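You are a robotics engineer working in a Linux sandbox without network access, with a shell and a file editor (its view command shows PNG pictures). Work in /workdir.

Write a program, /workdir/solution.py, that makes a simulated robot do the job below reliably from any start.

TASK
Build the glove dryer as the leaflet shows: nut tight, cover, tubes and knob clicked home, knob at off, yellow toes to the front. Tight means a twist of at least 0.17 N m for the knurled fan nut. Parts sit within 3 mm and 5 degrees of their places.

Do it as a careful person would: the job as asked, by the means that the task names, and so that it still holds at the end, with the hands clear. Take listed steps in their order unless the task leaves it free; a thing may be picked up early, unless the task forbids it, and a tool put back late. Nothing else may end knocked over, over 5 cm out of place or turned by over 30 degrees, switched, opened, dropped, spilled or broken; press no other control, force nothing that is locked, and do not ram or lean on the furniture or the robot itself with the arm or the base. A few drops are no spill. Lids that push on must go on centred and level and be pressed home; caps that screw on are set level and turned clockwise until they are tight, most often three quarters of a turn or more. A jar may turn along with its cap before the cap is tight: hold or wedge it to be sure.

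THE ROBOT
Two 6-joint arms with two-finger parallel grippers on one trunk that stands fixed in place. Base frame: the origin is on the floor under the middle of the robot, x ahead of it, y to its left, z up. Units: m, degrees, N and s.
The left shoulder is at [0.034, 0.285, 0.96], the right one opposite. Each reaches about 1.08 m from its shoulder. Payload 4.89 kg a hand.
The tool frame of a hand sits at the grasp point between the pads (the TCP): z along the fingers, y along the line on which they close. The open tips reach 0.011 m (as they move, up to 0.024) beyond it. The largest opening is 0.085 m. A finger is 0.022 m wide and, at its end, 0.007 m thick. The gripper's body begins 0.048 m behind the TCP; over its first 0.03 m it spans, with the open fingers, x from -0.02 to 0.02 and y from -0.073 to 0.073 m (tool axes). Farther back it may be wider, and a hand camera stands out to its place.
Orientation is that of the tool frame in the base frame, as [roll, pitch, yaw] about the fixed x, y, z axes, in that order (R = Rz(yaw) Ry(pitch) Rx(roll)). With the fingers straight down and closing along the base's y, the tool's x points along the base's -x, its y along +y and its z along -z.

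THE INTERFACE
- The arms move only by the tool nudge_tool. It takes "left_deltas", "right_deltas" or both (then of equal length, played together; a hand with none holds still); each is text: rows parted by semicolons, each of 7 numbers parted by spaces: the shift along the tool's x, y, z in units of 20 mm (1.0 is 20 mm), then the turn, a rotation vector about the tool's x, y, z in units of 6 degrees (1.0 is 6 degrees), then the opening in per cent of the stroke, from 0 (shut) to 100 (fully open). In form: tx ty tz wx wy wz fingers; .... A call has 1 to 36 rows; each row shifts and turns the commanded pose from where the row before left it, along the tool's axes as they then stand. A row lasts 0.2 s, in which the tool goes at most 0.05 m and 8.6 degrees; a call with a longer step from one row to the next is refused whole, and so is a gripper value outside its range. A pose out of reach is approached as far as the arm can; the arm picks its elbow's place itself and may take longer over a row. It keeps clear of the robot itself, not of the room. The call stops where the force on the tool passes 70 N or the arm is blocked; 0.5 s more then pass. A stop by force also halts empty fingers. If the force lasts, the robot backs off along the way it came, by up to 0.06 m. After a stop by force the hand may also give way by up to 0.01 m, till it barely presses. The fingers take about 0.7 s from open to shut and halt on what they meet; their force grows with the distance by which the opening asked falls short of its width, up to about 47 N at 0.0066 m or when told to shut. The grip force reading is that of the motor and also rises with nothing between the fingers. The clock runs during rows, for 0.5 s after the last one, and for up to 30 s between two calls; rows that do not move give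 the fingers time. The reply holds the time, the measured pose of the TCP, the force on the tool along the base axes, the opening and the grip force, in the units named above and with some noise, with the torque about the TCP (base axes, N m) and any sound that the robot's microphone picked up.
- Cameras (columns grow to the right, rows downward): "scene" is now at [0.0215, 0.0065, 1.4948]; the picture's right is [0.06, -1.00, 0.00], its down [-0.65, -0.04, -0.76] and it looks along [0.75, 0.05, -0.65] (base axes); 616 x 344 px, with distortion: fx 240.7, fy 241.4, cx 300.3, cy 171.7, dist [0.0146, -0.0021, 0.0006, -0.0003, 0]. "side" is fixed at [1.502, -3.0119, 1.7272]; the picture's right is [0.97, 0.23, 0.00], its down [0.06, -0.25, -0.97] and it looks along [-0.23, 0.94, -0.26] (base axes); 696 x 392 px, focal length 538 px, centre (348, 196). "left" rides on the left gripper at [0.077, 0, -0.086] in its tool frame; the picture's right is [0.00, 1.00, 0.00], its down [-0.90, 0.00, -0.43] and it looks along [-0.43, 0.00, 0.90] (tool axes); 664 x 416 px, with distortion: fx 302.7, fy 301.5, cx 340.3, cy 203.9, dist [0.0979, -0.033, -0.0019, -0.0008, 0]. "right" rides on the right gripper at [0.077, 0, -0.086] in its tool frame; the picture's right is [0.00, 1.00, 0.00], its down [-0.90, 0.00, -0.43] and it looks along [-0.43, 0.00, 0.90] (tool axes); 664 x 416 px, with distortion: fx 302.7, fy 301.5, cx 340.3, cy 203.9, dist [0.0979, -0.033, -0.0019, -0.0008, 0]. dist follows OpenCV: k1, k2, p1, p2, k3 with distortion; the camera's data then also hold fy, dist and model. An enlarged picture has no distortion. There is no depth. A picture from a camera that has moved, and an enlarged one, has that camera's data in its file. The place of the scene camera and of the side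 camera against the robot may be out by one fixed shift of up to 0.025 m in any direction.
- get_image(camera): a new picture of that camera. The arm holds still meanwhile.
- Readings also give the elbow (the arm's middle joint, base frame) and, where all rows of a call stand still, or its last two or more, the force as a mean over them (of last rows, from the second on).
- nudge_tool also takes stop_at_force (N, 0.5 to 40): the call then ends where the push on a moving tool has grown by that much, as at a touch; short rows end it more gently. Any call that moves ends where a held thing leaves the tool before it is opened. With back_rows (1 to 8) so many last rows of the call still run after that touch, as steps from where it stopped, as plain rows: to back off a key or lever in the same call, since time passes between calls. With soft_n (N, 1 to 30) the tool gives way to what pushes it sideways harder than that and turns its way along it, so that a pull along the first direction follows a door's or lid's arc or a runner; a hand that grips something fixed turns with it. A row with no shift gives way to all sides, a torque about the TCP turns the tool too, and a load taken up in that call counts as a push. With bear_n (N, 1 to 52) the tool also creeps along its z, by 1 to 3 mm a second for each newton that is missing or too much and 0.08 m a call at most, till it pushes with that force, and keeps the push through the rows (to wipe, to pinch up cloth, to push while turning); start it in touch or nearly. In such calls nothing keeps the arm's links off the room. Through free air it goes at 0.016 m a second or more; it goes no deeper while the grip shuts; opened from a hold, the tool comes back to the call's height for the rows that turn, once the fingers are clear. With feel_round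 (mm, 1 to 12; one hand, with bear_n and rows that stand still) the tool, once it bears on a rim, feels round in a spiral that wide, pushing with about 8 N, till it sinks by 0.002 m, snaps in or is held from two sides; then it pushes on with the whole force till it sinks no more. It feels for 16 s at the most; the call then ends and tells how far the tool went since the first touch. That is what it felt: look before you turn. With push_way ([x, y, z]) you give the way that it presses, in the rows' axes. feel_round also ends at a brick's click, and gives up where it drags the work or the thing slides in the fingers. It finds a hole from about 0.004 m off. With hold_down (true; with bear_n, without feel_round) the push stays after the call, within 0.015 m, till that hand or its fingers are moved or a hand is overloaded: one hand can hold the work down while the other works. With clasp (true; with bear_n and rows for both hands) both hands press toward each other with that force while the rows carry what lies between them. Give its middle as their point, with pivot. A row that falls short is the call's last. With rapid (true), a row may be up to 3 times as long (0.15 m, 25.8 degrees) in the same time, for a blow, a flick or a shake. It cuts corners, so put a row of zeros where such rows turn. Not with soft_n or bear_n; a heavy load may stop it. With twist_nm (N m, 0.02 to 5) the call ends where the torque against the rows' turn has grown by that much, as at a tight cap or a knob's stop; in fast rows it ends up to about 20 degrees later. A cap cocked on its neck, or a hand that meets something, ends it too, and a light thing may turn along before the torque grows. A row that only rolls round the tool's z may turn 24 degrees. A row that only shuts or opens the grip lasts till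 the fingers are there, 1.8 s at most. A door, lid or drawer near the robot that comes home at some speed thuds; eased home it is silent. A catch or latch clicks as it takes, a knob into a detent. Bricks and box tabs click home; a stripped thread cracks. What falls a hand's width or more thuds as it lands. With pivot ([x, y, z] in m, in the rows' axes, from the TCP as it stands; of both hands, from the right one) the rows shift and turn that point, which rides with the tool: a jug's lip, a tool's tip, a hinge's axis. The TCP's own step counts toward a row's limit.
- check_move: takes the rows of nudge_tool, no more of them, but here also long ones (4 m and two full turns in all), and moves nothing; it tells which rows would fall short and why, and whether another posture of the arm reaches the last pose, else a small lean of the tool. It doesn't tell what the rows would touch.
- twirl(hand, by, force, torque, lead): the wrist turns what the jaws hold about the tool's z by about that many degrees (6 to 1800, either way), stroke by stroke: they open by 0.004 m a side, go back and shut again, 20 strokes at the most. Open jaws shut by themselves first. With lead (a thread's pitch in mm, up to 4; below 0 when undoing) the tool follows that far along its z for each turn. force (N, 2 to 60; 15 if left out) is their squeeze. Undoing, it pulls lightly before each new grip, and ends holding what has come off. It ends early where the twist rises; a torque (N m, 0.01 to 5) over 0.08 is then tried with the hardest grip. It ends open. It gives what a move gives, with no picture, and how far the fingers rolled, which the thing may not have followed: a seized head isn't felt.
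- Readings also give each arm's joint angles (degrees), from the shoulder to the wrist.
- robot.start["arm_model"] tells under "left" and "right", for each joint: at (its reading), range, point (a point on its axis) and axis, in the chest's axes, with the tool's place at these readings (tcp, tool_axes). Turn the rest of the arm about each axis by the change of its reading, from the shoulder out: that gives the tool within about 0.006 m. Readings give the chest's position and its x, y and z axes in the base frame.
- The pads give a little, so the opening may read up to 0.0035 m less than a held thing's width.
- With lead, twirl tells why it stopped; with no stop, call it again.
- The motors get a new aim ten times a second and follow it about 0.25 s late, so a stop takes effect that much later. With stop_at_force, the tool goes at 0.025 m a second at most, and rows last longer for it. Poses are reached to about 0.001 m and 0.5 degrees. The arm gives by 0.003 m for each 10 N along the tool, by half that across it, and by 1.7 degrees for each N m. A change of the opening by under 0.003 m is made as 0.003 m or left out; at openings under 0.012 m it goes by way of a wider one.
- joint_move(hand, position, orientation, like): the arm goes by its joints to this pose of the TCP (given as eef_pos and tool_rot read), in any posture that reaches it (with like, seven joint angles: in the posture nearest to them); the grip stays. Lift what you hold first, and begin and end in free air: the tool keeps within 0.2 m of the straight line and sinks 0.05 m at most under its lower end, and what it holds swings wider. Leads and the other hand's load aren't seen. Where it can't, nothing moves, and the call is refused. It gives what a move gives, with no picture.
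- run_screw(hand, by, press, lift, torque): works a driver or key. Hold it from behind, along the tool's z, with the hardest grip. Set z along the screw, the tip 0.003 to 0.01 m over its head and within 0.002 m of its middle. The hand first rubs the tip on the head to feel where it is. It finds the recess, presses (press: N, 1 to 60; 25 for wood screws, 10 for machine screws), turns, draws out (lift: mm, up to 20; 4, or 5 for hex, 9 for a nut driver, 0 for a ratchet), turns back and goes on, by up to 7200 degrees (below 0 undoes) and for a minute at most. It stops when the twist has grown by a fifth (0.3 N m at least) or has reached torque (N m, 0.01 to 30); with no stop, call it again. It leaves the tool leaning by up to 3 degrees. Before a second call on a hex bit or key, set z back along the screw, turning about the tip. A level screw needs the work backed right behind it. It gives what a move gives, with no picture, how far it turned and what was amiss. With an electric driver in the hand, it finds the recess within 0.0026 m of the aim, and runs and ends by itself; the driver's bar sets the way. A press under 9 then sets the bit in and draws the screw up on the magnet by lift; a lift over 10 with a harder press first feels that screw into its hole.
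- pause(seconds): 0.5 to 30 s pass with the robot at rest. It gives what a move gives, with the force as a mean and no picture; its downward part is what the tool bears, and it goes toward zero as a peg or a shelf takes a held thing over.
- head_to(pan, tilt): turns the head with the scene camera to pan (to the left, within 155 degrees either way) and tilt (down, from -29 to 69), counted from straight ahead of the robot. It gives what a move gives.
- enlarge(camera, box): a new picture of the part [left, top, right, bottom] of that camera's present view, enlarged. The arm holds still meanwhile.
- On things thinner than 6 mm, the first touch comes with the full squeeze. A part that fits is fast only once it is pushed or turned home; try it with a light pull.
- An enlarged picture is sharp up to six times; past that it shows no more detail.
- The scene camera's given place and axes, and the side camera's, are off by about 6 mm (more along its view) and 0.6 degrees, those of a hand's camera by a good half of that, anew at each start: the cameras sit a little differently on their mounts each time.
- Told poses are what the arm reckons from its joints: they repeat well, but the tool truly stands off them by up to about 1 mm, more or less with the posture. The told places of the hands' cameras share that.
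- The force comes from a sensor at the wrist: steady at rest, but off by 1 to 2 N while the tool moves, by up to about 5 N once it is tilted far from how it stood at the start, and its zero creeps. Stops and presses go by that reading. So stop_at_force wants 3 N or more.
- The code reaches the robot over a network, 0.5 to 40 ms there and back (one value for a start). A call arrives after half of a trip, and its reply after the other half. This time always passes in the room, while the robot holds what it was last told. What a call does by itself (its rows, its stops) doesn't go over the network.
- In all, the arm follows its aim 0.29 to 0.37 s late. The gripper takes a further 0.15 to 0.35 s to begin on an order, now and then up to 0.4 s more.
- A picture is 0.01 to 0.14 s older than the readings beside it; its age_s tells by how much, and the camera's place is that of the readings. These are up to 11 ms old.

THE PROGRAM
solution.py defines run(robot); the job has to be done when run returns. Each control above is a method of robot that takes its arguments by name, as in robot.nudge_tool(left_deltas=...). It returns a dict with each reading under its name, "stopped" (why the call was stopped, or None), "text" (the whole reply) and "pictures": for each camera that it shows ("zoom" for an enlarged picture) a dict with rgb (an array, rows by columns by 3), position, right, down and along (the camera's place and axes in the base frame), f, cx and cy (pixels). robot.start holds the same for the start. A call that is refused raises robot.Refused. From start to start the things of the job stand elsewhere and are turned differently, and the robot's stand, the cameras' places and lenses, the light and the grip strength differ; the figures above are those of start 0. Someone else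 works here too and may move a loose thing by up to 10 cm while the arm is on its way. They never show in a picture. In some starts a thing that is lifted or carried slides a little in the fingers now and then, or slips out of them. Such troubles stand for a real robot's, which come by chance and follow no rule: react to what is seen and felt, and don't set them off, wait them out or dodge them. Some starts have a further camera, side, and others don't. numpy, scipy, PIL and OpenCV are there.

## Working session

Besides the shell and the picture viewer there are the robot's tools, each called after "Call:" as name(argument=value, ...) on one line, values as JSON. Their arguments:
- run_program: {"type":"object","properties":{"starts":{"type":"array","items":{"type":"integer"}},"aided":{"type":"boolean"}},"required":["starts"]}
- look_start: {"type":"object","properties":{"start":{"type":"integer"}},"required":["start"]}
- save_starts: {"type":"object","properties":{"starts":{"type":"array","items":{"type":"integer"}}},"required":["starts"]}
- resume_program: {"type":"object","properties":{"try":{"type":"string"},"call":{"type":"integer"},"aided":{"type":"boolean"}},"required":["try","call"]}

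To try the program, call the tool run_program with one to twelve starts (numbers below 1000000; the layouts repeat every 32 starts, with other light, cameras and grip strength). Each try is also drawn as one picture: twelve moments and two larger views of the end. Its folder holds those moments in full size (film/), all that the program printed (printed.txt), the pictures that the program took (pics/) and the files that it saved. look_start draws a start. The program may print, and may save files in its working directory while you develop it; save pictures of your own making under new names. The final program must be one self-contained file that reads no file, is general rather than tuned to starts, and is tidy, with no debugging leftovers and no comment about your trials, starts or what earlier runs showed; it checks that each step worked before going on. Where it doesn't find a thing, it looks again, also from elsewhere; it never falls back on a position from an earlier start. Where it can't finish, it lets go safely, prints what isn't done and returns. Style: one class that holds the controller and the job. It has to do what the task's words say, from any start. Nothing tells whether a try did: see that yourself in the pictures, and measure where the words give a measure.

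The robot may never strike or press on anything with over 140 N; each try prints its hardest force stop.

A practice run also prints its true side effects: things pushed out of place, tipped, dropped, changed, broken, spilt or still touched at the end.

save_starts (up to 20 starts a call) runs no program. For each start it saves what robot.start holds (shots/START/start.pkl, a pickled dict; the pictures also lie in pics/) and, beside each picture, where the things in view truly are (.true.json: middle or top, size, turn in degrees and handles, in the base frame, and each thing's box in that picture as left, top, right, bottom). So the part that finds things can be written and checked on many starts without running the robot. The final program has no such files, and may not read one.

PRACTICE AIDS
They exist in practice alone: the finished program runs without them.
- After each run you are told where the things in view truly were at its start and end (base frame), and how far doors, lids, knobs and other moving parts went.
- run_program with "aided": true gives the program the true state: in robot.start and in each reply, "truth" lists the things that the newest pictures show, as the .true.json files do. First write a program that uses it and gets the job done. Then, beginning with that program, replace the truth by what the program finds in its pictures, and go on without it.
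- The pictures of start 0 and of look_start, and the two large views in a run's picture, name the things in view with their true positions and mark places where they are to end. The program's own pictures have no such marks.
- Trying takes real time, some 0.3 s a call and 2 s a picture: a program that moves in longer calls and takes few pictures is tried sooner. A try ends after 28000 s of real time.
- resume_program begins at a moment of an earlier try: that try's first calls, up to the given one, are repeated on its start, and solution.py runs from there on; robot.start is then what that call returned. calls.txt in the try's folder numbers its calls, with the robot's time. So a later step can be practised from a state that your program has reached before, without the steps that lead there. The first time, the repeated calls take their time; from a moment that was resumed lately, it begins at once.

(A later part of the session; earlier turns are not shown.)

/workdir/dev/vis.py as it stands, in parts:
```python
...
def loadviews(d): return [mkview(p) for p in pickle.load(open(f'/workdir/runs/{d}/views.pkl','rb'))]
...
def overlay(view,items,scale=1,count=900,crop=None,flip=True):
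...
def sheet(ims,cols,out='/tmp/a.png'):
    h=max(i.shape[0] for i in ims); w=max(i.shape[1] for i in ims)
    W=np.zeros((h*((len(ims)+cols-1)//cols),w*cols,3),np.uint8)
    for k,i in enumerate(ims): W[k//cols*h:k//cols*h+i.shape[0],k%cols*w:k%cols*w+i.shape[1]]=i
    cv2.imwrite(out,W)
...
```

Call:
run_program(starts=[2,34,66,98], aided=true)

```text
start 2: the program ran to its end; ended at 414 s after 143 calls; force stops 1, the hardest at 70 N; side effects: none; picture: runs/010_start2/film.png
truly, at the start (base frame, m): glove dryer base middle [0.88, -0.215, 0.787], turned -45.0 degrees; fan middle [0.758, -0.366, 0.749], turned 126.0 degrees; air filter middle [0.457, 0.017, 0.759], turned 114.0 degrees; scent cartridge middle [0.688, -0.042, 0.76], turned 47.0 degrees; seal collar middle [0.587, 0.32, 0.746], turned 72.0 degrees; boot nozzle middle [0.419, 0.138, 0.77], turned 30.0 degrees; seal collar middle [0.75, 0.07, 0.746], turned -121.0 degrees; boot nozzle middle [0.998, -0.423, 0.77], turned 0.0 degrees; seal collar middle [0.555, -0.142, 0.746], turned -116.0 degrees; glove nozzle middle [0.865, 0.028, 0.781], turned 140.0 degrees; seal collar middle [0.6, 0.013, 0.746], turned -166.0 degrees; glove nozzle middle [0.912, -0.518, 0.781], turned -178.0 degrees; knurled fan nut middle [0.653, -0.302, 0.745], turned -121.0 degrees; fan cover middle [0.85, -0.429, 0.77], turned -142.0 degrees; timer knob middle [0.73, -0.284, 0.748], turned 13.0 degrees; long air tube middle [0.617, 0.218, 0.81], turned -119.0 degrees
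truly, at the end (base frame, m): glove dryer base middle [0.88, -0.215, 0.787], turned -45.0 degrees; fan middle [0.879, -0.215, 0.814], turned 126.0 degrees; air filter middle [0.881, -0.215, 0.82], turned 113.0 degrees; scent cartridge middle [0.934, -0.166, 0.828], turned -44.0 degrees; seal collar middle [0.587, 0.32, 0.746], turned 72.0 degrees; boot nozzle middle [0.419, 0.138, 0.77], turned 30.0 degrees; seal collar middle [0.75, 0.07, 0.746], turned -121.0 degrees; boot nozzle middle [0.998, -0.423, 0.77], turned 0.0 degrees; seal collar middle [0.922, -0.33, 0.807], turned -116.0 degrees; glove nozzle middle [0.865, 0.028, 0.781], turned 140.0 degrees; seal collar middle [0.6, 0.013, 0.746], turned -166.0 degrees; glove nozzle middle [0.912, -0.518, 0.781], turned -178.0 degrees; knurled fan nut middle [0.88, -0.215, 0.828], turned -129.0 degrees; fan cover middle [0.88, -0.215, 0.832], turned -142.0 degrees; timer knob middle [0.832, -0.263, 0.81], turned -45.0 degrees; long air tube middle [0.924, -0.331, 0.883], turned -118.0 degrees

start 34: the program ran to its end; ended at 417 s after 144 calls; force stops 1, the hardest at 80 N; side effects: none; picture: runs/010_start34/film.png
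truly, at the start (base frame, m): glove dryer base middle [0.88, -0.215, 0.787], turned -45.0 degrees; fan middle [0.758, -0.366, 0.749], turned 126.0 degrees; air filter middle [0.457, 0.017, 0.759], turned 114.0 degrees; scent cartridge middle [0.688, -0.042, 0.76], turned 47.0 degrees; seal collar middle [0.587, 0.32, 0.746], turned 72.0 degrees; boot nozzle middle [0.419, 0.138, 0.77], turned 30.0 degrees; seal collar middle [0.75, 0.07, 0.746], turned -121.0 degrees; boot nozzle middle [0.998, -0.423, 0.77], turned 0.0 degrees; seal collar middle [0.555, -0.142, 0.746], turned -116.0 degrees; glove nozzle middle [0.865, 0.028, 0.781], turned 140.0 degrees; seal collar middle [0.6, 0.013, 0.746], turned -166.0 degrees; glove nozzle middle [0.912, -0.518, 0.781], turned -178.0 degrees; knurled fan nut middle [0.653, -0.302, 0.745], turned -121.0 degrees; fan cover middle [0.85, -0.429, 0.77], turned -142.0 degrees; timer knob middle [0.73, -0.284, 0.748], turned 13.0 degrees; long air tube middle [0.617, 0.218, 0.81], turned -119.0 degrees
truly, at the end (base frame, m): glove dryer base middle [0.881, -0.215, 0.787], turned -45.0 degrees; fan middle [0.88, -0.216, 0.814], turned 126.0 degrees; air filter middle [0.882, -0.215, 0.82], turned 112.0 degrees; scent cartridge middle [0.927, -0.149, 0.839], turned -45.0 degrees; seal collar middle [0.587, 0.32, 0.746], turned 72.0 degrees; boot nozzle middle [0.419, 0.138, 0.77], turned 30.0 degrees; seal collar middle [0.75, 0.07, 0.746], turned -121.0 degrees; boot nozzle middle [0.998, -0.423, 0.77], turned 0.0 degrees; seal collar middle [0.549, -0.179, 0.746], turned 96.0 degrees; glove nozzle middle [0.865, 0.028, 0.781], turned 140.0 degrees; seal collar middle [0.6, 0.013, 0.746], turned -166.0 degrees; glove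 nozzle middle [0.912, -0.518, 0.781], turned -178.0 degrees; knurled fan nut middle [0.881, -0.215, 0.828], turned -116.0 degrees; fan cover middle [0.881, -0.215, 0.832], turned -142.0 degrees; timer knob middle [0.833, -0.264, 0.81], turned -45.0 degrees; long air tube middle [0.922, -0.33, 0.871], turned -118.0 degrees

start 66: the program ran to its end; ended at 435 s after 146 calls; force stops 0; side effects: none; picture: runs/010_start66/film.png
truly, at the start (base frame, m): glove dryer base middle [0.88, -0.215, 0.787], turned -45.0 degrees; fan middle [0.758, -0.366, 0.749], turned 126.0 degrees; air filter middle [0.457, 0.017, 0.759], turned 114.0 degrees; scent cartridge middle [0.688, -0.042, 0.76], turned 47.0 degrees; seal collar middle [0.587, 0.32, 0.746], turned 72.0 degrees; boot nozzle middle [0.419, 0.138, 0.77], turned 30.0 degrees; seal collar middle [0.75, 0.07, 0.746], turned -121.0 degrees; boot nozzle middle [0.998, -0.423, 0.77], turned 0.0 degrees; seal collar middle [0.555, -0.142, 0.746], turned -116.0 degrees; glove nozzle middle [0.865, 0.028, 0.781], turned 140.0 degrees; seal collar middle [0.6, 0.013, 0.746], turned -166.0 degrees; glove nozzle middle [0.912, -0.518, 0.781], turned -178.0 degrees; knurled fan nut middle [0.653, -0.302, 0.745], turned -121.0 degrees; fan cover middle [0.85, -0.429, 0.77], turned -142.0 degrees; timer knob middle [0.73, -0.284, 0.748], turned 13.0 degrees; long air tube middle [0.617, 0.218, 0.81], turned -119.0 degrees
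truly, at the end (base frame, m): glove dryer base middle [0.88, -0.215, 0.787], turned -45.0 degrees; fan middle [0.88, -0.215, 0.814], turned 125.0 degrees; air filter middle [0.879, -0.215, 0.82], turned 115.0 degrees; scent cartridge middle [0.918, -0.16, 0.839], turned -42.0 degrees; seal collar middle [0.587, 0.32, 0.746], turned 72.0 degrees; boot nozzle middle [0.419, 0.138, 0.77], turned 30.0 degrees; seal collar middle [0.75, 0.07, 0.746], turned -121.0 degrees; boot nozzle middle [0.998, -0.423, 0.77], turned 0.0 degrees; seal collar middle [0.922, -0.33, 0.807], turned -116.0 degrees; glove nozzle middle [0.865, 0.028, 0.781], turned 140.0 degrees; seal collar middle [0.6, 0.013, 0.746], turned -166.0 degrees; glove nozzle middle [0.912, -0.518, 0.781], turned -178.0 degrees; knurled fan nut middle [0.88, -0.215, 0.828], turned -127.0 degrees; fan cover middle [0.88, -0.215, 0.832], turned -143.0 degrees; timer knob middle [0.832, -0.264, 0.809], turned -45.0 degrees; long air tube middle [0.923, -0.33, 0.883], turned -118.0 degrees

start 98: the program ran to its end; ended at 442 s after 145 calls; force stops 1, the hardest at 87 N; side effects: none; picture: runs/010_start98/film.png
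truly, at the start (base frame, m): glove dryer base middle [0.88, -0.215, 0.787], turned -45.0 degrees; fan middle [0.758, -0.366, 0.749], turned 126.0 degrees; air filter middle [0.457, 0.017, 0.759], turned 114.0 degrees; scent cartridge middle [0.688, -0.042, 0.76], turned 47.0 degrees; seal collar middle [0.587, 0.32, 0.746], turned 72.0 degrees; boot nozzle middle [0.419, 0.138, 0.77], turned 30.0 degrees; seal collar middle [0.75, 0.07, 0.746], turned -121.0 degrees; boot nozzle middle [0.998, -0.423, 0.77], turned 0.0 degrees; seal collar middle [0.555, -0.142, 0.746], turned -116.0 degrees; glove nozzle middle [0.865, 0.028, 0.781], turned 140.0 degrees; seal collar middle [0.6, 0.013, 0.746], turned -166.0 degrees; glove nozzle middle [0.912, -0.518, 0.781], turned -178.0 degrees; knurled fan nut middle [0.653, -0.302, 0.745], turned -121.0 degrees; fan cover middle [0.85, -0.429, 0.77], turned -142.0 degrees; timer knob middle [0.73, -0.284, 0.748], turned 13.0 degrees; long air tube middle [0.617, 0.218, 0.81], turned -119.0 degrees
truly, at the end (base frame, m): glove dryer base middle [0.88, -0.215, 0.787], turned -45.0 degrees; fan middle [0.881, -0.215, 0.814], turned 126.0 degrees; air filter middle [0.88, -0.215, 0.82], turned 114.0 degrees; scent cartridge middle [0.933, -0.164, 0.828], turned -46.0 degrees; seal collar middle [0.587, 0.32, 0.746], turned 72.0 degrees; boot nozzle middle [0.419, 0.138, 0.77], turned 30.0 degrees; seal collar middle [0.75, 0.07, 0.746], turned -121.0 degrees; boot nozzle middle [0.998, -0.423, 0.77], turned 0.0 degrees; seal collar middle [0.922, -0.33, 0.807], turned -114.0 degrees; glove nozzle middle [0.865, 0.028, 0.781], turned 140.0 degrees; seal collar middle [0.6, 0.013, 0.746], turned -166.0 degrees; glove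 nozzle middle [0.912, -0.518, 0.781], turned -178.0 degrees; knurled fan nut middle [0.88, -0.215, 0.828], turned -128.0 degrees; fan cover middle [0.88, -0.215, 0.832], turned -142.0 degrees; timer knob middle [0.832, -0.264, 0.81], turned -40.0 degrees; long air tube middle [0.923, -0.329, 0.883], turned -118.0 degrees
```

```bash
cd /workdir; cut -c1-330 runs/010_start2/log.txt | grep -v '^go\|hover'
```

```text
== fan [0.758, -0.366, 0.749] 126.0
fingers right 0 0.042 40.3 +2.1 F [-0.1, 0.3, 0.5] None
    down t 23.2 off [-0.2 -0.4  1.1] F [0.1, 0.3, 2.9] M [-0.03, 0.03, 0.0] w 0.042 40.1 | None | ["right joints allow a turn about the tool's z of: [170.0, -180.0]"]
    bear5 t 25.4 off [-0.2 -0.4  1.1] F [0.3, 0.4, 4.6] M [-0.06, 0.12, 0.0] w 0.042 40.3 | None | ["right joints allow a turn about the tool's z of: [170.0, -180.0]"]
fingers right 0.056 0.0556 0.1 +1.7 F [0.2, 0.5, 0.3] None
    open t 27.1 off [-0.3 -0.4  1. ] F [0.2, 0.5, 0.3] M [-0.08, 0.01, 0.0] w 0.0556 0.1 | None | ["right joints allow a turn about the tool's z of: [170.0, -180.0]"]
    truth [-0.  0. 74.] 171.0 0 [0.805, 0.823]
== knurled fan nut [0.653, -0.302, 0.745] -121.0
fingers right 0 0.0248 41.4 +1.5 F [0.2, 0.2, 0.6] None
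    down t 43.1 off [ 0.4 -0.2  6.4] F [0.4, -0.3, 1.0] M [-0.04, 0.0, -0.02] w 0.0248 41.2 | stopped in row 13 (right hand): the force on the tool changed by as much as was asked; the commanded pose now lies on the row's line, as far along as the tool got | ["right joints allow a turn about the tool's z of: [170.0, -180.0]", "s
    bear5 t 45.3 off [ 0.4 -0.2  6.4] F [-1.2, -2.7, 4.5] M [-0.1, 0.06, -0.01] w 0.0248 40.6 | None | ["right joints allow a turn about the tool's z of: [170.0, -180.0]"]
    twirl t 109.7 off [ 0.  -0.7  5.2] F [0.2, 0.0, 0.0] M [0.01, 0.02, 0.0] w 0.0376 0.0 | None | ['fingers rolled: 900.0', 'strokes: 7']
    twirl t 175.6 off [-0.3 -0.9  3.8] F [0.0, -0.5, -0.1] M [0.07, 0.01, 0.0] w 0.0372 0.1 | None | ['fingers rolled: 900.0', 'strokes: 7']
    twirl t 212.7 off [-0.3 -0.9  2.6] F [-0.1, 0.5, 0.3] M [-0.07, -0.02, -0.01] w 0.0367 0.2 | the twist at the wrist rose to the torque asked for | ['fingers rolled: 352.0', 'strokes: 5', 'stopped: the twist at the wrist rose to the torque asked for']
fingers right 0.039 0.0399 0.0 +1.4 F [0.2, 0.5, 0.3] None
    open t 214.1 off [-0.3 -0.9  2.6] F [0.2, 0.5, 0.3] M [-0.06, 0.02, 0.0] w 0.0399 0.0 | None | ["right joints allow a turn about the tool's z of: [150.0, -200.0]"]
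    truth [-0.  0. 88.] -84.0 0 [0.823, 0.834]
== air filter [0.457, 0.017, 0.759] 114.0
fingers right 0.054 0.0576 19.0 +2.1 F [-0.4, 0.2, 0.0] None
    down t 239.7 off [ 0.3 -0.2  1.4] F [0.1, 0.0, 1.3] M [0.0, -0.02, 0.01] w 0.0576 19.7 | stopped in row 5 (right hand): the force on the tool changed by as much as was asked; the commanded pose now lies on the row's line, as far along as the tool got | ["right joints allow a turn about the tool's z of: [170.0, -180.0]", "sto
    bear5 t 241.9 off [ 0.3 -0.1  1.3] F [-0.4, -0.1, 4.5] M [-0.07, 0.05, -0.01] w 0.0576 19.8 | None | ["right joints allow a turn about the tool's z of: [170.0, -180.0]"]
    bear10 t 244.2 off [0.7 0.  1.1] F [-0.7, 1.3, 9.1] M [-0.13, 0.05, 0.02] w 0.0576 19.7 | None | ["right joints allow a turn about the tool's z of: [170.0, -180.0]"]
fingers right 0.073 0.0736 0.1 +1.6 F [-0.1, -0.2, 0.9] None
    open t 245.8 off [0.6 0.  1.1] F [-0.1, -0.2, 0.9] M [0.04, -0.02, 0.0] w 0.0736 0.1 | None | ["right joints allow a turn about the tool's z of: [170.0, -180.0]"]
    truth [ 0.7  0.7 80. ] 158.0 0 [0.801, 0.839]
== fan cover [0.85, -0.429, 0.77] -142.0
fingers right 0 0.0236 40.9 +1.8 F [-0.3, -1.2, 1.1] None
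    down t 270.1 off [ 0.7 -0.1  1.2] F [-0.1, 0.0, 3.0] M [-0.01, 0.08, 0.01] w 0.0236 40.9 | None | ["right joints allow a turn about the tool's z of: [170.0, -180.0]"]
    bear5 t 272.3 off [ 0.7 -0.1  1.1] F [0.4, -0.6, 3.8] M [0.08, -0.03, 0.0] w 0.0236 40.3 | None | ["right joints allow a turn about the tool's z of: [170.0, -180.0]"]
    bear10 t 274.6 off [ 0.9 -0.1  1. ] F [-0.2, -0.2, 9.6] M [0.0, 0.11, -0.01] w 0.0236 40.7 | None | ["right joints allow a turn about the tool's z of: [170.0, -180.0]"]
    bear20 t 276.8 off [1.2 0.  0.9] F [-2.5, -0.8, 18.7] M [0.0, 0.1, -0.01] w 0.0236 41.1 | None | ["right joints allow a turn about the tool's z of: [170.0, -180.0]"]
    bear30 t 279.0 off [-1.3 -0.4 -0.2] F [-13.5, -1.4, 29.0] M [-0.12, 0.14, 0.05] w 0.0236 40.8 | None | ["right joints allow a turn about the tool's z of: [170.0, -180.0]", 'heard: snap']
    bear45 t 281.3 off [-0.3 -0.3 -2.2] F [-14.8, -1.7, 45.2] M [-0.12, 0.27, 0.06] w 0.0236 40.5 | None | ["right joints allow a turn about the tool's z of: [170.0, -180.0]"]
fingers right 0.039 0.0393 0.0 +2.1 F [-0.9, 0.5, -0.1] None
    open t 283.4 off [-0.3 -0.4 -2.2] F [-0.9, 0.5, -0.1] M [-0.08, -0.16, 0.01] w 0.0393 0.0 | None | ["right joints allow a turn about the tool's z of: [170.0, -180.0]"]
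    truth [-0.  0. 92.] -97.0 0 [0.801, 0.862]
== timer knob [0.73, -0.284, 0.748] 13.0
fingers right 0 0.0296 41.0 +2.1 F [-1.4, -0.2, 9.1] None
    down t 298.7 off [ 0.4 -0.7  5.1] F [0.5, 0.0, 0.7] M [-0.04, -0.03, 0.0] w 0.0296 41.0 | stopped in row 12 (right hand): the force on the tool changed by as much as was asked; the commanded pose now lies on the row's line, as far along as the tool got | ["right joints allow a turn about the tool's z of: [120.0, -220.0]", "s
    bear5 t 301.0 off [ 0.6 -0.5  0.3] F [-2.1, -3.8, 3.9] M [0.07, -0.14, 0.06] w 0.0296 40.3 | None | ["right joints allow a turn about the tool's z of: [120.0, -220.0]"]
    bear10 t 303.2 off [ 0.6 -0.5 -0. ] F [-2.4, -4.4, 10.8] M [0.17, -0.19, 0.04] w 0.0296 40.5 | None | ["right joints allow a turn about the tool's z of: [120.0, -220.0]"]
    bear20 t 305.4 off [ 0.7 -0.7 -0.5] F [-5.8, -4.9, 20.4] M [0.34, -0.32, 0.08] w 0.0296 40.0 | None | ["right joints allow a turn about the tool's z of: [120.0, -220.0]"]
    bear30 t 307.7 off [ 0.7 -0.8 -0.8] F [-9.2, -5.4, 30.2] M [0.39, -0.18, 0.0] w 0.0296 40.9 | None | ["right joints allow a turn about the tool's z of: [120.0, -220.0]"]
fingers right 0.045 0.0449 0.0 +2.1 F [-5.1, -3.0, 3.3] None
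    open t 309.8 off [-0.2 -2.6  0.4] F [-5.1, -3.0, 3.3] M [-0.01, -0.19, 0.04] w 0.0449 0.0 | None | ["right joints allow a turn about the tool's z of: [120.0, -220.0]"]
    truth [ -0.  -67.9  70. ] 0.0 0 [0.802, 0.818]
== scent cartridge [0.688, -0.042, 0.76] 47.0
fingers right 0 0.016 40.2 +1.5 F [-0.5, 0.1, 0.6] None
    down t 326.1 off [-9.9  4.9 13.3] F [-0.2, 0.0, 1.0] M [0.01, -0.04, 0.0] w 0.016 41.1 | stopped in row 12 (right hand): the force on the tool changed by as much as was asked; the commanded pose now lies on the row's line, as far along as the tool got | ["right joints allow a turn about the tool's z of: [120.0, -220.0]", "st
    feel t 343.3 off [-3.1  4.  13.4] F [0.2, 2.6, 9.5] M [0.17, 0.22, -0.06] w 0.016 40.8 | None | ["right joints allow a turn about the tool's z of: [120.0, -220.0]", 'the right tool went since the first touch: [0.0066, -0.0008, -0.0001]']
    bear5 t 345.5 off [-2.7  3.  13.7] F [-0.7, 1.2, 4.6] M [-0.01, 0.11, 0.0] w 0.016 40.6 | None | ["right joints allow a turn about the tool's z of: [120.0, -220.0]"]
    bear10 t 347.8 off [-2.9  3.  13.7] F [0.8, 0.5, 9.2] M [-0.04, 0.1, -0.01] w 0.016 40.4 | None | ["right joints allow a turn about the tool's z of: [120.0, -220.0]"]
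fingers right 0.031 0.0308 0.0 +1.6 F [-0.3, 0.2, 0.5] None
    open t 349.4 off [-3.1  3.1 13.8] F [-0.3, 0.2, 0.5] M [-0.03, -0.05, 0.0] w 0.0308 0.0 | None | ["right joints allow a turn about the tool's z of: [120.0, -220.0]"]
    truth [ 3.5 72.8 88. ] 1.0 48 [0.801, 0.854]
== seal collar [0.555, -0.142, 0.746] -116.0
fingers right 0.044 0.0449 3.3 +1.2 F [0.2, -0.8, 1.6] None
    down t 373.5 off [-0.4 -0.3  1.3] F [-0.2, -0.6, 3.8] M [0.08, 0.0, 0.0] w 0.0479 16.6 | None | ["right joints allow a turn about the tool's z of: [170.0, -170.0]", 'stops so far: 1, the hardest at 70 N']
    bear5 t 375.7 off [-0.3 -0.2  1.3] F [-2.0, 0.2, 8.0] M [0.08, 0.0, -0.01] w 0.0479 15.8 | None | ["right joints allow a turn about the tool's z of: [170.0, -170.0]", 'stops so far: 1, the hardest at 70 N']
    bear10 t 378.0 off [-0.1 -0.2  1.1] F [-1.5, -0.2, 9.3] M [-0.25, -0.02, -0.07] w 0.0479 16.6 | None | ["right joints allow a turn about the tool's z of: [170.0, -170.0]", 'stops so far: 1, the hardest at 70 N']
fingers right 0.063 0.0632 0.0 +1.6 F [-0.2, 0.3, 0.6] None
    open t 379.6 off [-0.  -0.2  1.1] F [-0.2, 0.3, 0.6] M [-0.04, -0.02, 0.0] w 0.0632 0.0 | None | ["right joints allow a turn about the tool's z of: [170.0, -170.0]", 'stops so far: 1, the hardest at 70 N']
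    truth [-585.5  171.1    6. ] 117.0 0 [0.74, 0.752]
    truth [-293.4  109.6    6. ] -76.0 0 [0.74, 0.752]
    truth [111.  -51.6  67. ] -71.0 0 [0.801, 0.813]
    truth [-359.2  -36.8    6. ] -121.0 0 [0.74, 0.752]
== long air tube [0.617, 0.218, 0.81] -119.0
fingers right 0 0.036 40.9 +2.1 F [0.0, -0.2, 0.9] None
    down t 399.5 off [ 0.3 -0.4 -1.3] F [0.3, -0.6, -0.1] M [-0.13, 0.0, -0.01] w 0.036 40.4 | None | ["right joints allow a turn about the tool's z of: [170.0, -170.0]", 'stops so far: 1, the hardest at 70 N']
    bear5 t 401.7 off [ 0.3 -0.4 -1.3] F [0.5, -0.2, 3.8] M [-0.13, 0.08, 0.0] w 0.036 40.4 | None | ["right joints allow a turn about the tool's z of: [170.0, -170.0]", 'stops so far: 1, the hardest at 70 N']
    bear10 t 403.9 off [ 0.2 -0.4 -1.3] F [0.4, 0.0, 10.4] M [-0.17, 0.19, 0.0] w 0.036 40.5 | None | ["right joints allow a turn about the tool's z of: [170.0, -170.0]", 'stops so far: 1, the hardest at 70 N']
    bear20 t 406.2 off [ 0.4 -0.5 -1.3] F [-1.1, -0.7, 20.3] M [-0.07, 0.2, 0.0] w 0.036 40.6 | None | ["right joints allow a turn about the tool's z of: [170.0, -170.0]", 'stops so far: 1, the hardest at 70 N']
    bear30 t 408.4 off [ 0.8 -0.6 -1.6] F [-3.0, -2.6, 29.6] M [-0.09, 0.18, 0.0] w 0.036 40.6 | None | ["right joints allow a turn about the tool's z of: [170.0, -170.0]", 'stops so far: 1, the hardest at 70 N']
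    bear45 t 410.6 off [  1.5  -0.5 -21.3] F [-3.7, -3.9, 40.4] M [0.18, 0.19, 0.01] w 0.036 40.8 | None | ["right joints allow a turn about the tool's z of: [170.0, -170.0]", 'stops so far: 1, the hardest at 70 N']
fingers right 0.051 0.0508 0.1 +2.1 F [0.3, 0.0, 0.5] None
    open t 412.7 off [  1.9  -0.5 -21.1] F [0.3, 0.0, 0.5] M [0.0, 0.04, 0.01] w 0.0508 0.1 | None | ["right joints allow a turn about the tool's z of: [170.0, -170.0]", 'stops so far: 1, the hardest at 70 N']
    truth [113.1 -50.9 143. ] -73.0 3 [0.812, 0.954]
real total 552 sim 414
```

```bash
cd /workdir; cat > dev/lg.sh <<'E'
#!/bin/bash
sed -e "s/\"right joints allow[^]]*\]\",\? \?//; s/\"left joints allow[^]]*\]\",\? \?//; s/'stops so far[^']*',\? \?//; s/stopped in row \([0-9]*\) ([a-z]* hand): the force on the tool changed by as much as was asked[^|]*/FSTOP \1 /; s/\['stopped: FSTOP.*//; s/\[\"stopped: FSTOP.*//; s/| None | \[\]//; s/| None//" "$@" | cut -c1-230
E
chmod +x dev/lg.sh; grep '^go' runs/010_start{2,34,98}/log.txt | grep -v 'as much as' | cut -c1-420; for s in 34 66 98; do echo "#### $s"; dev/lg.sh runs/010_start$s/log.txt | grep -v '^go\|hover\|fingers right 0\.0[3-8].* 0\.[0-2] \|open t\|bear10\|truth \[-[2-5]' | sed 's/M \[[^]]*\]//; s/ t [0-9.]* off//'; done
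```

```text
runs/010_start2/log.txt:go right [ 0.555  -0.142   0.7934] n 4 err [-0.6 -0.8 37.6] [ 0.   0.2 -0.1] t 356.9 +1.7 real 1.1 stopped in row 4 (right hand): the force on the tool passed its limit at 70 N (the readings are from after the stop); the commanded pose is now the measured one q4 112.6 F [-2.0, 0.1, 4.8]
runs/010_start34/log.txt:go right [ 0.555  -0.142   0.7634] n 4 err [-0.6  1.6  8.3] [ 1.6 -0.1 -0.2] t 359.3 +1.3 real 1.1 stopped in row 4 (right hand): the force on the tool passed its limit at 80 N (the readings are from after the stop); the commanded pose is now the measured one q4 112.0 F [-1.7, -1.2, 9.9]
runs/010_start34/log.txt:go right [ 0.5556 -0.1404  0.9184] n 4 err [ 0.4 -3.5  3.4] [-0.8 -0.1 -0.1] t 362.9 +1.3 real 1.5 stopped in row 4 (right hand): the held thing left the tool; the commanded pose is now the measured one q4 105.9 F [-0.1, -0.2, -0.1]
runs/010_start98/log.txt:go right [ 0.555  -0.142   0.7634] n 4 err [0.7 2.3 6.5] [ 0.4 -0.1 -0.1] t 384.3 +1.3 real 1.1 stopped in row 4 (right hand): the force on the tool passed its limit at 87 N (the readings are from after the stop); the commanded pose is now the measured one q4 112.5 F [-4.5, 0.9, 11.7]
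#### 34
== fan [0.758, -0.366, 0.749] 126.0
fingers right 0 0.042 39.2 +2.0 F [-0.3, 0.2, 0.7] None
    down [ 1.6  0.1 26.9] F [-0.3, 0.2, -0.4]  w 0.042 39.3 | FSTOP 13 | ["stopped in row 13 (right hand): the force on the tool changed by as much as was asked; the commanded pose now lies on the
    feel [-0.3 -0.8  0.8] F [0.2, 0.4, 0.3]  w 0.042 39.6 | stopped in row 3 (right hand): it sank and bears again, or is held from two sides; the commanded pose is now the measured one | ['the righ
    bear5 [ 0.1 -0.9  0.8] F [-0.3, 0.6, 3.4]  w 0.042 39.5 
    truth [ 0.7 -0.7 74. ] 171.0 0 [0.805, 0.823]
== knurled fan nut [0.653, -0.302, 0.745] -121.0
fingers right 0 0.0248 39.6 +2.0 F [-0.2, -0.2, 0.4] None
    down [ 1.3 -0.3 11.6] F [-1.0, 0.2, 0.4]  w 0.0244 39.7 | FSTOP 11 | ["stopped in row 11 (right hand): the force on the tool changed by as much as was asked; the commanded pose now lies on the r
    feel [ 1.3 -0.1  6.5] F [1.6, 0.7, 1.0]  w 0.0239 39.1 | stopped in row 3 (right hand): it sank and bears again, or is held from two sides; the commanded pose is now the measured one | ['the ri
    bear5 [ 1.3 -0.1  6.5] F [-0.4, 0.3, 4.1]  w 0.0239 40.2 
    twirl [ 0.4 -0.3  4.2] F [-0.3, -0.1, -0.1]  w 0.036 0.0  | ['fingers rolled: 900.0', 'strokes: 7']
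    twirl [ 0.1 -0.2  2.2] F [-0.2, 0.1, 0.1]  w 0.036 0.1  | ['fingers rolled: 900.0', 'strokes: 7']
    twirl [ 0.1 -0.4  1.2] F [0.0, -0.2, 0.3]  w 0.036 0.1 | the twist at the wrist rose to the torque asked for | ['fingers rolled: 353.0', 'strokes: 5', 'stopped: the twist at the wrist rose to the
    truth [ 0.7  0.7 88. ] -71.0 0 [0.823, 0.834]
== air filter [0.457, 0.017, 0.759] 114.0
fingers right 0.054 0.0575 18.7 +2.0 F [0.0, 0.3, 0.3] None
    down [ 1.6 -0.1  0.8] F [0.0, -0.3, 2.0]  w 0.0575 18.9 
    bear5 [1.7 0.1 0.7] F [0.3, 0.8, 4.2]  w 0.0575 19.3 
    truth [ 0.7  0.7 80. ] 159.0 0 [0.801, 0.839]
== fan cover [0.85, -0.429, 0.77] -142.0
fingers right 0 0.0237 40.1 +2.0 F [0.0, -0.2, 0.6] None
    down [ 0.9 -0.8  0.5] F [-0.2, 0.0, 2.4]  w 0.0237 39.6 
    bear5 [ 0.9 -0.8  0.5] F [-0.5, 0.0, 4.6]  w 0.0237 39.5 
    bear20 [ 1.4 -0.5  0.2] F [-4.1, -0.6, 20.1]  w 0.0237 39.5 
    bear30 [-0.2 -0.1 -0.6] F [-14.2, -2.2, 29.7]  w 0.0237 39.5  | ['heard: snap']
    bear45 [-0.4  0.  -2. ] F [-16.5, -0.9, 44.8]  w 0.0237 40.4 
    truth [ 0.7  0.7 92. ] -97.0 0 [0.801, 0.862]
== timer knob [0.73, -0.284, 0.748] 13.0
fingers right 0 0.0295 40.2 +1.6 F [-1.8, -1.3, 11.9] None
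    down [ 1.2 -0.3  1. ] F [-0.3, -0.5, 0.5]  w 0.0295 39.8 | FSTOP 17 | ["stopped in row 17 (right hand): the force on the tool changed by as much as was asked; the commanded pose now lies on t
    bear5 [ 1.4 -0.3  0.9] F [-4.8, -3.5, 4.6]  w 0.0295 40.0 
    bear20 [ 1.5 -0.6 -0. ] F [-8.6, -4.7, 19.5]  w 0.0295 39.2 
    bear30 [ 1.5 -0.9 -0.3] F [-12.4, -5.2, 28.4]  w 0.0295 39.8 
    truth [  1.4 -67.9  70. ] 0.0 0 [0.802, 0.818]
== scent cartridge [0.688, -0.042, 0.76] 47.0
fingers right 0 0.016 39.7 +1.4 F [-0.2, -0.1, 0.1] None
    down [-10.1   5.7  14.4] F [-0.2, -0.1, 0.8]  w 0.016 40.2 | FSTOP 11 | ["stopped in row 11 (right hand): the force on the tool changed by as much as was asked; the commanded pose now lies on t
    feel [-4.4 15.  14.3] F [-2.2, 0.9, 8.1]  w 0.016 39.9  | ['the right tool went since the first touch: [0.0058, 0.0093, -0.0001]']
    bear5 [-4.  15.1 14.3] F [-1.4, -0.5, 4.8]  w 0.016 39.9 
    truth [-13.4  79.9  99. ] 0.0 0 [0.819, 0.859]
== seal collar [0.555, -0.142, 0.746] -116.0
fingers right 0.044 0.0461 12.0 +2.3 F [-5.1, 4.8, 24.5] None
    down [ 0.8  0.3 -0.3] F [-0.1, 0.2, 0.4]  w 0.0444 0.0 
    bear5 [ 0.9  0.3 -0.5] F [-1.4, 0.0, 5.6]  w 0.0444 0.1 
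== long air tube [0.617, 0.218, 0.81] -119.0
fingers right 0 0.036 39.9 +2.0 F [-0.2, 0.1, 0.4] None
    down [ 2.4 -0.1 -1.6] F [-0.3, 0.2, -0.3]  w 0.036 39.8 
    bear5 [  2.2   0.1 -12.4] F [-1.0, 0.0, 4.9]  w 0.036 39.5 
    bear20 [  2.1   0.3 -12.5] F [-4.0, -0.4, 19.3]  w 0.036 39.3 
    bear30 [  2.3   0.3 -13.4] F [-4.5, -0.4, 28.7]  w 0.036 40.0 
    bear45 [  3.7   0.6 -31.6] F [-0.9, -3.6, 40.8]  w 0.036 39.6 
    truth [111.  -51.6 131. ] -73.0 0 [0.801, 0.941]
real total 551 sim 417
#### 66
== fan [0.758, -0.366, 0.749] 126.0
fingers right 0 0.042 45.3 +2.1 F [-0.2, 0.4, 0.6] None
    down [ 0.6  2.8 29.6] F [-0.6, 0.3, 0.8]  w 0.042 45.8 | FSTOP 10 | ["stopped in row 10 (right hand): the force on the tool changed by as much as was asked; the commanded pose now lies on the r
    feel [1.2 0.  0.8] F [-0.4, 0.1, 1.6]  w 0.042 45.8 | stopped in row 3 (right hand): it sank and bears again, or is held from two sides; the commanded pose is now the measured one | ['the right
    bear5 [1.3 0.1 0.7] F [-0.7, -0.2, 6.1]  w 0.042 45.2 
    truth [ 0.7  0.7 74. ] 170.0 0 [0.805, 0.823]
== knurled fan nut [0.653, -0.302, 0.745] -121.0
fingers right 0 0.0248 45.8 +1.4 F [0.2, 0.4, 0.6] None
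    down [ 0.2  2.3 10.3] F [0.1, 0.1, 0.8]  w 0.0248 45.9 | FSTOP 11 | ["stopped in row 11 (right hand): the force on the tool changed by as much as was asked; the commanded pose now lies on the r
    feel [ 0.5 -0.7  5.2] F [0.6, 0.2, 1.5]  w 0.0248 46.2 | stopped in row 3 (right hand): it sank and bears again, or is held from two sides; the commanded pose is now the measured one | ['the rig
    bear5 [ 0.5 -0.7  5.2] F [-0.8, 0.3, 4.4]  w 0.0248 45.8 
    twirl [-0.4 -0.7  2.7] F [0.0, 0.1, 0.1]  w 0.0375 0.1  | ['fingers rolled: 900.0', 'strokes: 7']
    twirl [ 0.2 -0.9  1. ] F [-0.3, -0.8, 0.3]  w 0.0375 0.0  | ['fingers rolled: 900.0', 'strokes: 7']
    twirl [ 0.  -1.1  0.7] F [-0.3, -0.3, -0.3]  w 0.0375 0.0 | the twist at the wrist rose to the torque asked for | ['fingers rolled: 376.0', 'strokes: 5', 'stopped: the twist at the wrist rose to
    truth [ 0.7 -0.7 88. ] -83.0 0 [0.823, 0.834]
== air filter [0.457, 0.017, 0.759] 114.0
fingers right 0.054 0.0575 18.0 +2.1 F [-0.7, 0.0, 0.2] None
    down [0.4 3.  4.7] F [-0.4, -0.2, 1.5]  w 0.0575 17.7 | FSTOP 4 | ["stopped in row 4 (right hand): the force on the tool changed by as much as was asked; the commanded pose now lies on the row's
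    bear5 [0.4 3.1 4.6] F [-0.3, 0.0, 3.9]  w 0.0575 16.9 
    truth [ 0.7 -0.7 80. ] 158.0 0 [0.801, 0.839]
== fan cover [0.85, -0.429, 0.77] -142.0
fingers right 0 0.0235 45.9 +2.1 F [-0.4, -0.4, 0.3] None
    down [-0.1  3.  37.1] F [-0.5, -0.4, 1.1]  w 0.0235 45.6 | FSTOP 11 | ["stopped in row 11 (right hand): the force on the tool changed by as much as was asked; the commanded pose now lies on the 
    feel [ 0.7 -0.8 -0.9] F [0.3, -0.2, 1.2]  w 0.0235 45.3 | stopped in row 3 (right hand): it sank and bears again, or is held from two sides; the commanded pose is now the measured one | ['the r
    bear5 [ 0.7 -0.8 -0.8] F [-0.1, 0.1, 4.1]  w 0.0235 45.7 
    bear20 [ 0.6 -0.8 -0.8] F [-3.5, -1.0, 20.2]  w 0.0235 46.0 
    bear30 [ 0.5 -0.8 -0.9] F [-6.6, -1.4, 30.1]  w 0.0235 46.2 
    bear45 [ 0.7 -0.7 -3.1] F [-9.8, -2.4, 43.9]  w 0.0235 46.3 
    truth [ 0.7 -0.7 92. ] -98.0 0 [0.801, 0.862]
== timer knob [0.73, -0.284, 0.748] 13.0
fingers right 0 0.0295 45.7 +1.5 F [-0.9, -1.2, 7.7] None
    down [0.2 3.1 7.6] F [-0.2, -0.1, 1.7]  w 0.0295 45.5 | FSTOP 11 | ["stopped in row 11 (right hand): the force on the tool changed by as much as was asked; the commanded pose now lies on the row
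    feel [-0.  -1.  -1.4] F [-0.2, -0.1, 1.7]  w 0.0295 46.5 | stopped in row 3 (right hand): it sank and bears again, or is held from two sides; the commanded pose is now the measured one | ['the 
    bear5 [ 0.1 -1.  -1.6] F [-0.5, -0.4, 4.9]  w 0.0295 45.7 
    bear20 [-0.  -1.2 -2.3] F [-4.8, -1.0, 18.7]  w 0.0295 46.3 
    bear30 [ 0.1 -1.6 -2.5] F [-8.4, -4.2, 31.1]  w 0.0295 45.4 
    truth [  0.7 -68.6  69. ] 0.0 0 [0.801, 0.817]
== scent cartridge [0.688, -0.042, 0.76] 47.0
fingers right 0 0.016 45.7 +1.5 F [-0.4, -0.8, 0.1] None
    down [-9.7  7.9 13.2] F [-0.2, -0.1, 0.3]  w 0.016 45.8 | FSTOP 13 | ["stopped in row 13 (right hand): the force on the tool changed by as much as was asked; the commanded pose now lies on the 
    feel [-12.7   3.1  13.2] F [1.7, -1.1, 6.7]  w 0.016 46.1  | ['the right tool went since the first touch: [-0.0029, -0.0048, 0.0]']
    bear5 [-13.2   3.   13.2] F [1.2, 0.1, 4.8]  w 0.016 45.7 
    truth [-12.   65.8  99. ] 3.0 0 [0.819, 0.859]
== seal collar [0.555, -0.142, 0.746] -116.0
fingers right 0.044 0.0473 17.3 +1.5 F [-6.2, -6.7, 36.8] None
    down [-0.3  1.1 27.1] F [-0.1, -1.8, 0.3]  w 0.0408 22.4 | FSTOP 5 | ["stopped in row 5 (right hand): the force on the tool changed by as much as was asked; the commanded pose now lies on the r
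    feel [ 1.6  0.3 15.7] F [-0.1, -0.9, 1.9]  w 0.048 14.3 | stopped in row 3 (right hand): it sank and bears again, or is held from two sides; the commanded pose is now the measured one | ['the r
    bear5 [ 1.6  0.3 15.6] F [-0.6, -0.8, 4.4]  w 0.048 13.6 
    truth [110.3 -52.3  86. ] -71.0 11 [0.815, 0.837]
== long air tube [0.617, 0.218, 0.81] -119.0
fingers right 0 0.036 45.8 +2.1 F [0.3, -0.5, 0.3] None
    down [-0.4  3.6 17.8] F [-0.4, -0.6, 0.5]  w 0.036 45.6 | FSTOP 10 | ["stopped in row 10 (right hand): the force on the tool changed by as much as was asked; the commanded pose now lies on the r
    feel [ 1.1 -0.  -0.5] F [-0.4, -0.6, 1.4]  w 0.036 46.0 | stopped in row 3 (right hand): it sank and bears again, or is held from two sides; the commanded pose is now the measured one | ['the ri
    bear5 [ 1.  -0.2 -0.5] F [-0.5, -1.2, 5.6]  w 0.036 46.0 
    bear20 [ 1.  -0.3 -0.6] F [-1.0, -1.1, 20.2]  w 0.036 46.2 
    bear30 [ 2.2 -0.1 -1.3] F [0.0, -0.5, 29.5]  w 0.036 46.0 
    bear45 [  3.  -0. -23.] F [-1.2, -0.1, 38.8]  w 0.036 46.1 
    truth [111.7 -50.9 143. ] -73.0 2 [0.812, 0.954]
real total 591 sim 435
#### 98
== fan [0.758, -0.366, 0.749] 126.0
fingers right 0 0.0421 47.9 +2.2 F [-0.2, -0.2, 0.0] None
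    down [-0.3 -1.5 28.1] F [1.0, 0.3, 0.4]  w 0.0421 47.7 | FSTOP 12 | ["stopped in row 12 (right hand): the force on the tool changed by as much as was asked; the commanded pose now lies on the r
    feel [ 1.6 -1.   1.1] F [-0.3, -0.9, 0.2]  w 0.0421 47.8 | stopped in row 3 (right hand): it sank and bears again, or is held from two sides; the commanded pose is now the measured one | ['the ri
    bear5 [ 1.7 -1.   1.1] F [-0.7, -0.5, 4.8]  w 0.0421 48.1 
    truth [ 0.7  0.7 74. ] 171.0 0 [0.805, 0.823]
== knurled fan nut [0.653, -0.302, 0.745] -121.0
fingers right 0 0.0248 48.9 +2.2 F [0.6, -0.2, -0.6] None
    down [-0.9 -1.2 10.3] F [1.1, -0.2, 0.6]  w 0.0248 48.9 | FSTOP 11 | ["stopped in row 11 (right hand): the force on the tool changed by as much as was asked; the commanded pose now lies on the row
    feel [-0.6 -1.3  6.4] F [1.3, -0.1, 1.1]  w 0.0248 48.2 | stopped in row 3 (right hand): it sank and bears again, or is held from two sides; the commanded pose is now the measured one | ['the r
    bear5 [-0.7 -1.2  6.5] F [-0.6, 0.0, 5.7]  w 0.0248 48.5 
    twirl [ 0.  -1.3  4. ] F [-0.1, 0.1, 0.0]  w 0.0367 0.1  | ['fingers rolled: 900.0', 'strokes: 7']
    twirl [-0.6 -1.6  0.7] F [-0.4, -0.1, -0.3]  w 0.0356 0.0  | ['fingers rolled: 900.0', 'strokes: 7']
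    twirl [-0.1 -1.4  0.3] F [-0.3, -0.5, 0.3]  w 0.0365 0.0 | the twist at the wrist rose to the torque asked for | ['fingers rolled: 375.0', 'strokes: 5', 'stopped: the twist at the wrist rose t
    truth [-0.  0. 88.] -83.0 0 [0.823, 0.834]
== air filter [0.457, 0.017, 0.759] 114.0
fingers right 0.054 0.0575 18.3 +2.1 F [-0.4, 0.4, 0.4] None
    down [-1.  -1.5  1.2] F [0.0, -0.2, 3.2]  w 0.0575 18.5 
    bear5 [-0.9 -1.4  1.1] F [-1.2, -0.9, 6.0]  w 0.0575 19.0 
    truth [-0.  0. 80.] 159.0 0 [0.801, 0.839]
== fan cover [0.85, -0.429, 0.77] -142.0
fingers right 0 0.0235 48.9 +1.3 F [-0.4, -0.8, 0.2] None
    down [-0.8 -1.4  0.7] F [-0.4, -0.2, 1.1]  w 0.0235 49.0 | FSTOP 8 | ["stopped in row 8 (right hand): the force on the tool changed by as much as was asked; the commanded pose now lies on the 
    bear5 [-0.6 -1.4  0.6] F [-0.6, 0.0, 4.5]  w 0.0235 48.3 
    bear20 [-1.  -1.3 -0.5] F [-5.5, -0.5, 20.4]  w 0.0235 48.9  | ['heard: snap']
    bear30 [-1.  -1.3 -0.6] F [-8.2, -1.4, 29.4]  w 0.0235 48.9 
    bear45 [-1.  -1.2 -1. ] F [-7.7, -1.8, 44.6]  w 0.0235 48.5 
    truth [-0.  0. 92.] -97.0 0 [0.801, 0.862]
== timer knob [0.73, -0.284, 0.748] 13.0
fingers right 0 0.0297 48.5 +1.9 F [-3.4, -1.6, 11.6] None
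    down [-1.4 -1.8  8.2] F [0.4, -0.2, 1.0]  w 0.0297 49.3 | FSTOP 10 | ["stopped in row 10 (right hand): the force on the tool changed by as much as was asked; the commanded pose now lies on the
    feel [ 0.6 -2.   0.1] F [-11.4, -2.6, 11.4]  w 0.0297 48.5  | ['the right tool went since the first touch: [0.0008, -0.0005, -0.0006]']
    bear5 [ 0.7 -1.9  0.2] F [-7.5, -1.9, 4.7]  w 0.0297 48.9 
    bear20 [ 0.6 -2.  -0.1] F [-12.5, -3.1, 19.2]  w 0.0297 48.4 
    bear30 [ 0.6 -2.  -0.3] F [-16.7, -6.1, 29.6]  w 0.0297 48.0 
    truth [  0.7 -68.6  70. ] 5.0 0 [0.802, 0.818]
== scent cartridge [0.688, -0.042, 0.76] 47.0
fingers right 0 0.0159 48.0 +1.4 F [-0.3, 0.0, 0.1] None
    down [-7.8  1.4 13.2] F [-0.4, -0.3, 1.1]  w 0.0159 49.0 | FSTOP 12 | ["stopped in row 12 (right hand): the force on the tool changed by as much as was asked; the commanded pose now lies on th
    feel [-1.4  0.6 13.2] F [0.1, 2.8, 8.7]  w 0.0159 48.6  | ['the right tool went since the first touch: [0.0066, -0.0007, -0.0001]']
    bear5 [-1.5 -0.6 13. ] F [0.1, 1.6, 5.2]  w 0.0159 48.9 
    truth [ 1.4 73.5 88. ] -1.0 36 [0.801, 0.855]
== seal collar [0.555, -0.142, 0.746] -116.0
fingers right 0.044 0.0456 11.1 +2.3 F [-4.1, 2.8, 21.5] None
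    down [-0.7 -2.  25.5] F [0.5, 0.3, 0.6]  w 0.0475 18.7 | FSTOP 13 | ["stopped in row 13 (right hand): the force on the tool changed by as much as was asked; the commanded pose now lies on the r
    feel [ 0.6 -0.8 17.2] F [0.5, 0.5, 2.2]  w 0.0475 18.6 | stopped in row 3 (right hand): it sank and bears again, or is held from two sides; the commanded pose is now the measured one | ['the 
    bear5 [ 0.6 -0.8 17. ] F [-0.4, 0.3, 4.6]  w 0.0475 18.0 
    truth [110.3 -52.3  84. ] -69.0 8 [0.813, 0.834]
== long air tube [0.617, 0.218, 0.81] -119.0
fingers right 0 0.0359 49.1 +1.5 F [-0.1, 0.0, 0.2] None
    down [-0.8 -1.2  0.1] F [-0.2, -0.5, 2.5]  w 0.0359 49.0 
    bear5 [-0.8 -1.2  0.1] F [-0.1, -0.5, 4.3]  w 0.0359 48.7 
    bear20 [-0.9 -1.2  0.1] F [-0.6, -0.3, 19.6]  w 0.0359 49.5 
    bear30 [-0.3 -0.9 -0.2] F [-1.1, -0.4, 30.5]  w 0.0359 48.7 
    bear45 [  0.3  -1.1 -20.8] F [-2.7, -0.1, 39.5]  w 0.0359 49.0 
    truth [111.  -50.2 143. ] -73.0 2 [0.812, 0.954]
real total 624 sim 442
```

```bash
cd /workdir; for s in 2 34 66 98; do echo "## $s"; awk '/^==/{n=$2" "$3} /heard/{match($0,/heard[^\047]*/); print n, $1, substr($0,RSTART,RLENGTH)}' runs/010_start$s/log.txt; done; sed -n 1,6p runs/010_start2/calls.txt | cut -c1-300; grep hover runs/010_start2/log.txt | cut -c1-90; python - <<'E'
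exec(open('/workdir/dev/vis.py').read())
V=loadviews('010_start2')
sheet([cv2.resize(overlay(v,[],flip=False),None,fx=.48,fy=.48,interpolation=cv2.INTER_AREA) for v in V],6)
E
```

```text
## 2
fan cover bear30 heard: snap
## 34
fan cover bear30 heard: snap
## 66
fan cover feel heard: snap
timer knob open heard: snap
## 98
fan cover bear20 heard: snap
1 1.4 s nudge_tool
2 2.6 s nudge_tool
3 4.6 s nudge_tool
4 6.2 s nudge_tool
5 8.3 s nudge_tool
6 10.4 s nudge_tool
    hover t 14.5 off [ 0.6  0.1 36.8] F [0.0, -0.8, 0.4] M [0.1, -0.01, 0.01] w 0.042 40.3
    hover t 40.0 off [-0.2  0.7 17.9] F [0.2, -0.2, 0.3] M [0.03, 0.03, 0.0] w 0.0248 40.8
    hover t 229.9 off [ 0.  0. 40.] F [0.5, -0.3, 0.7] M [0.05, 0.07, 0.0] w 0.0576 19.4 |
    hover t 260.0 off [ 0.3 -0.6 43.8] F [0.1, 0.5, -0.2] M [-0.06, 0.01, 0.01] w 0.0236 4
    hover t 295.8 off [ 0.7  0.3 13.3] F [0.2, -0.3, 0.5] M [0.03, 0.03, 0.01] w 0.0296 40
    hover t 323.2 off [-11.    5.9  21.2] F [0.4, 0.1, 0.4] M [-0.02, 0.04, 0.01] w 0.016 
    hover t 364.8 off [-0.3 -0.6 36.8] F [0.3, 0.1, 0.4] M [-0.03, 0.04, 0.0] w 0.0449 3.3
    hover t 394.0 off [ 0.3 -0.3 22.3] F [-0.2, -0.3, 0.6] M [0.02, -0.02, -0.01] w 0.036 
```

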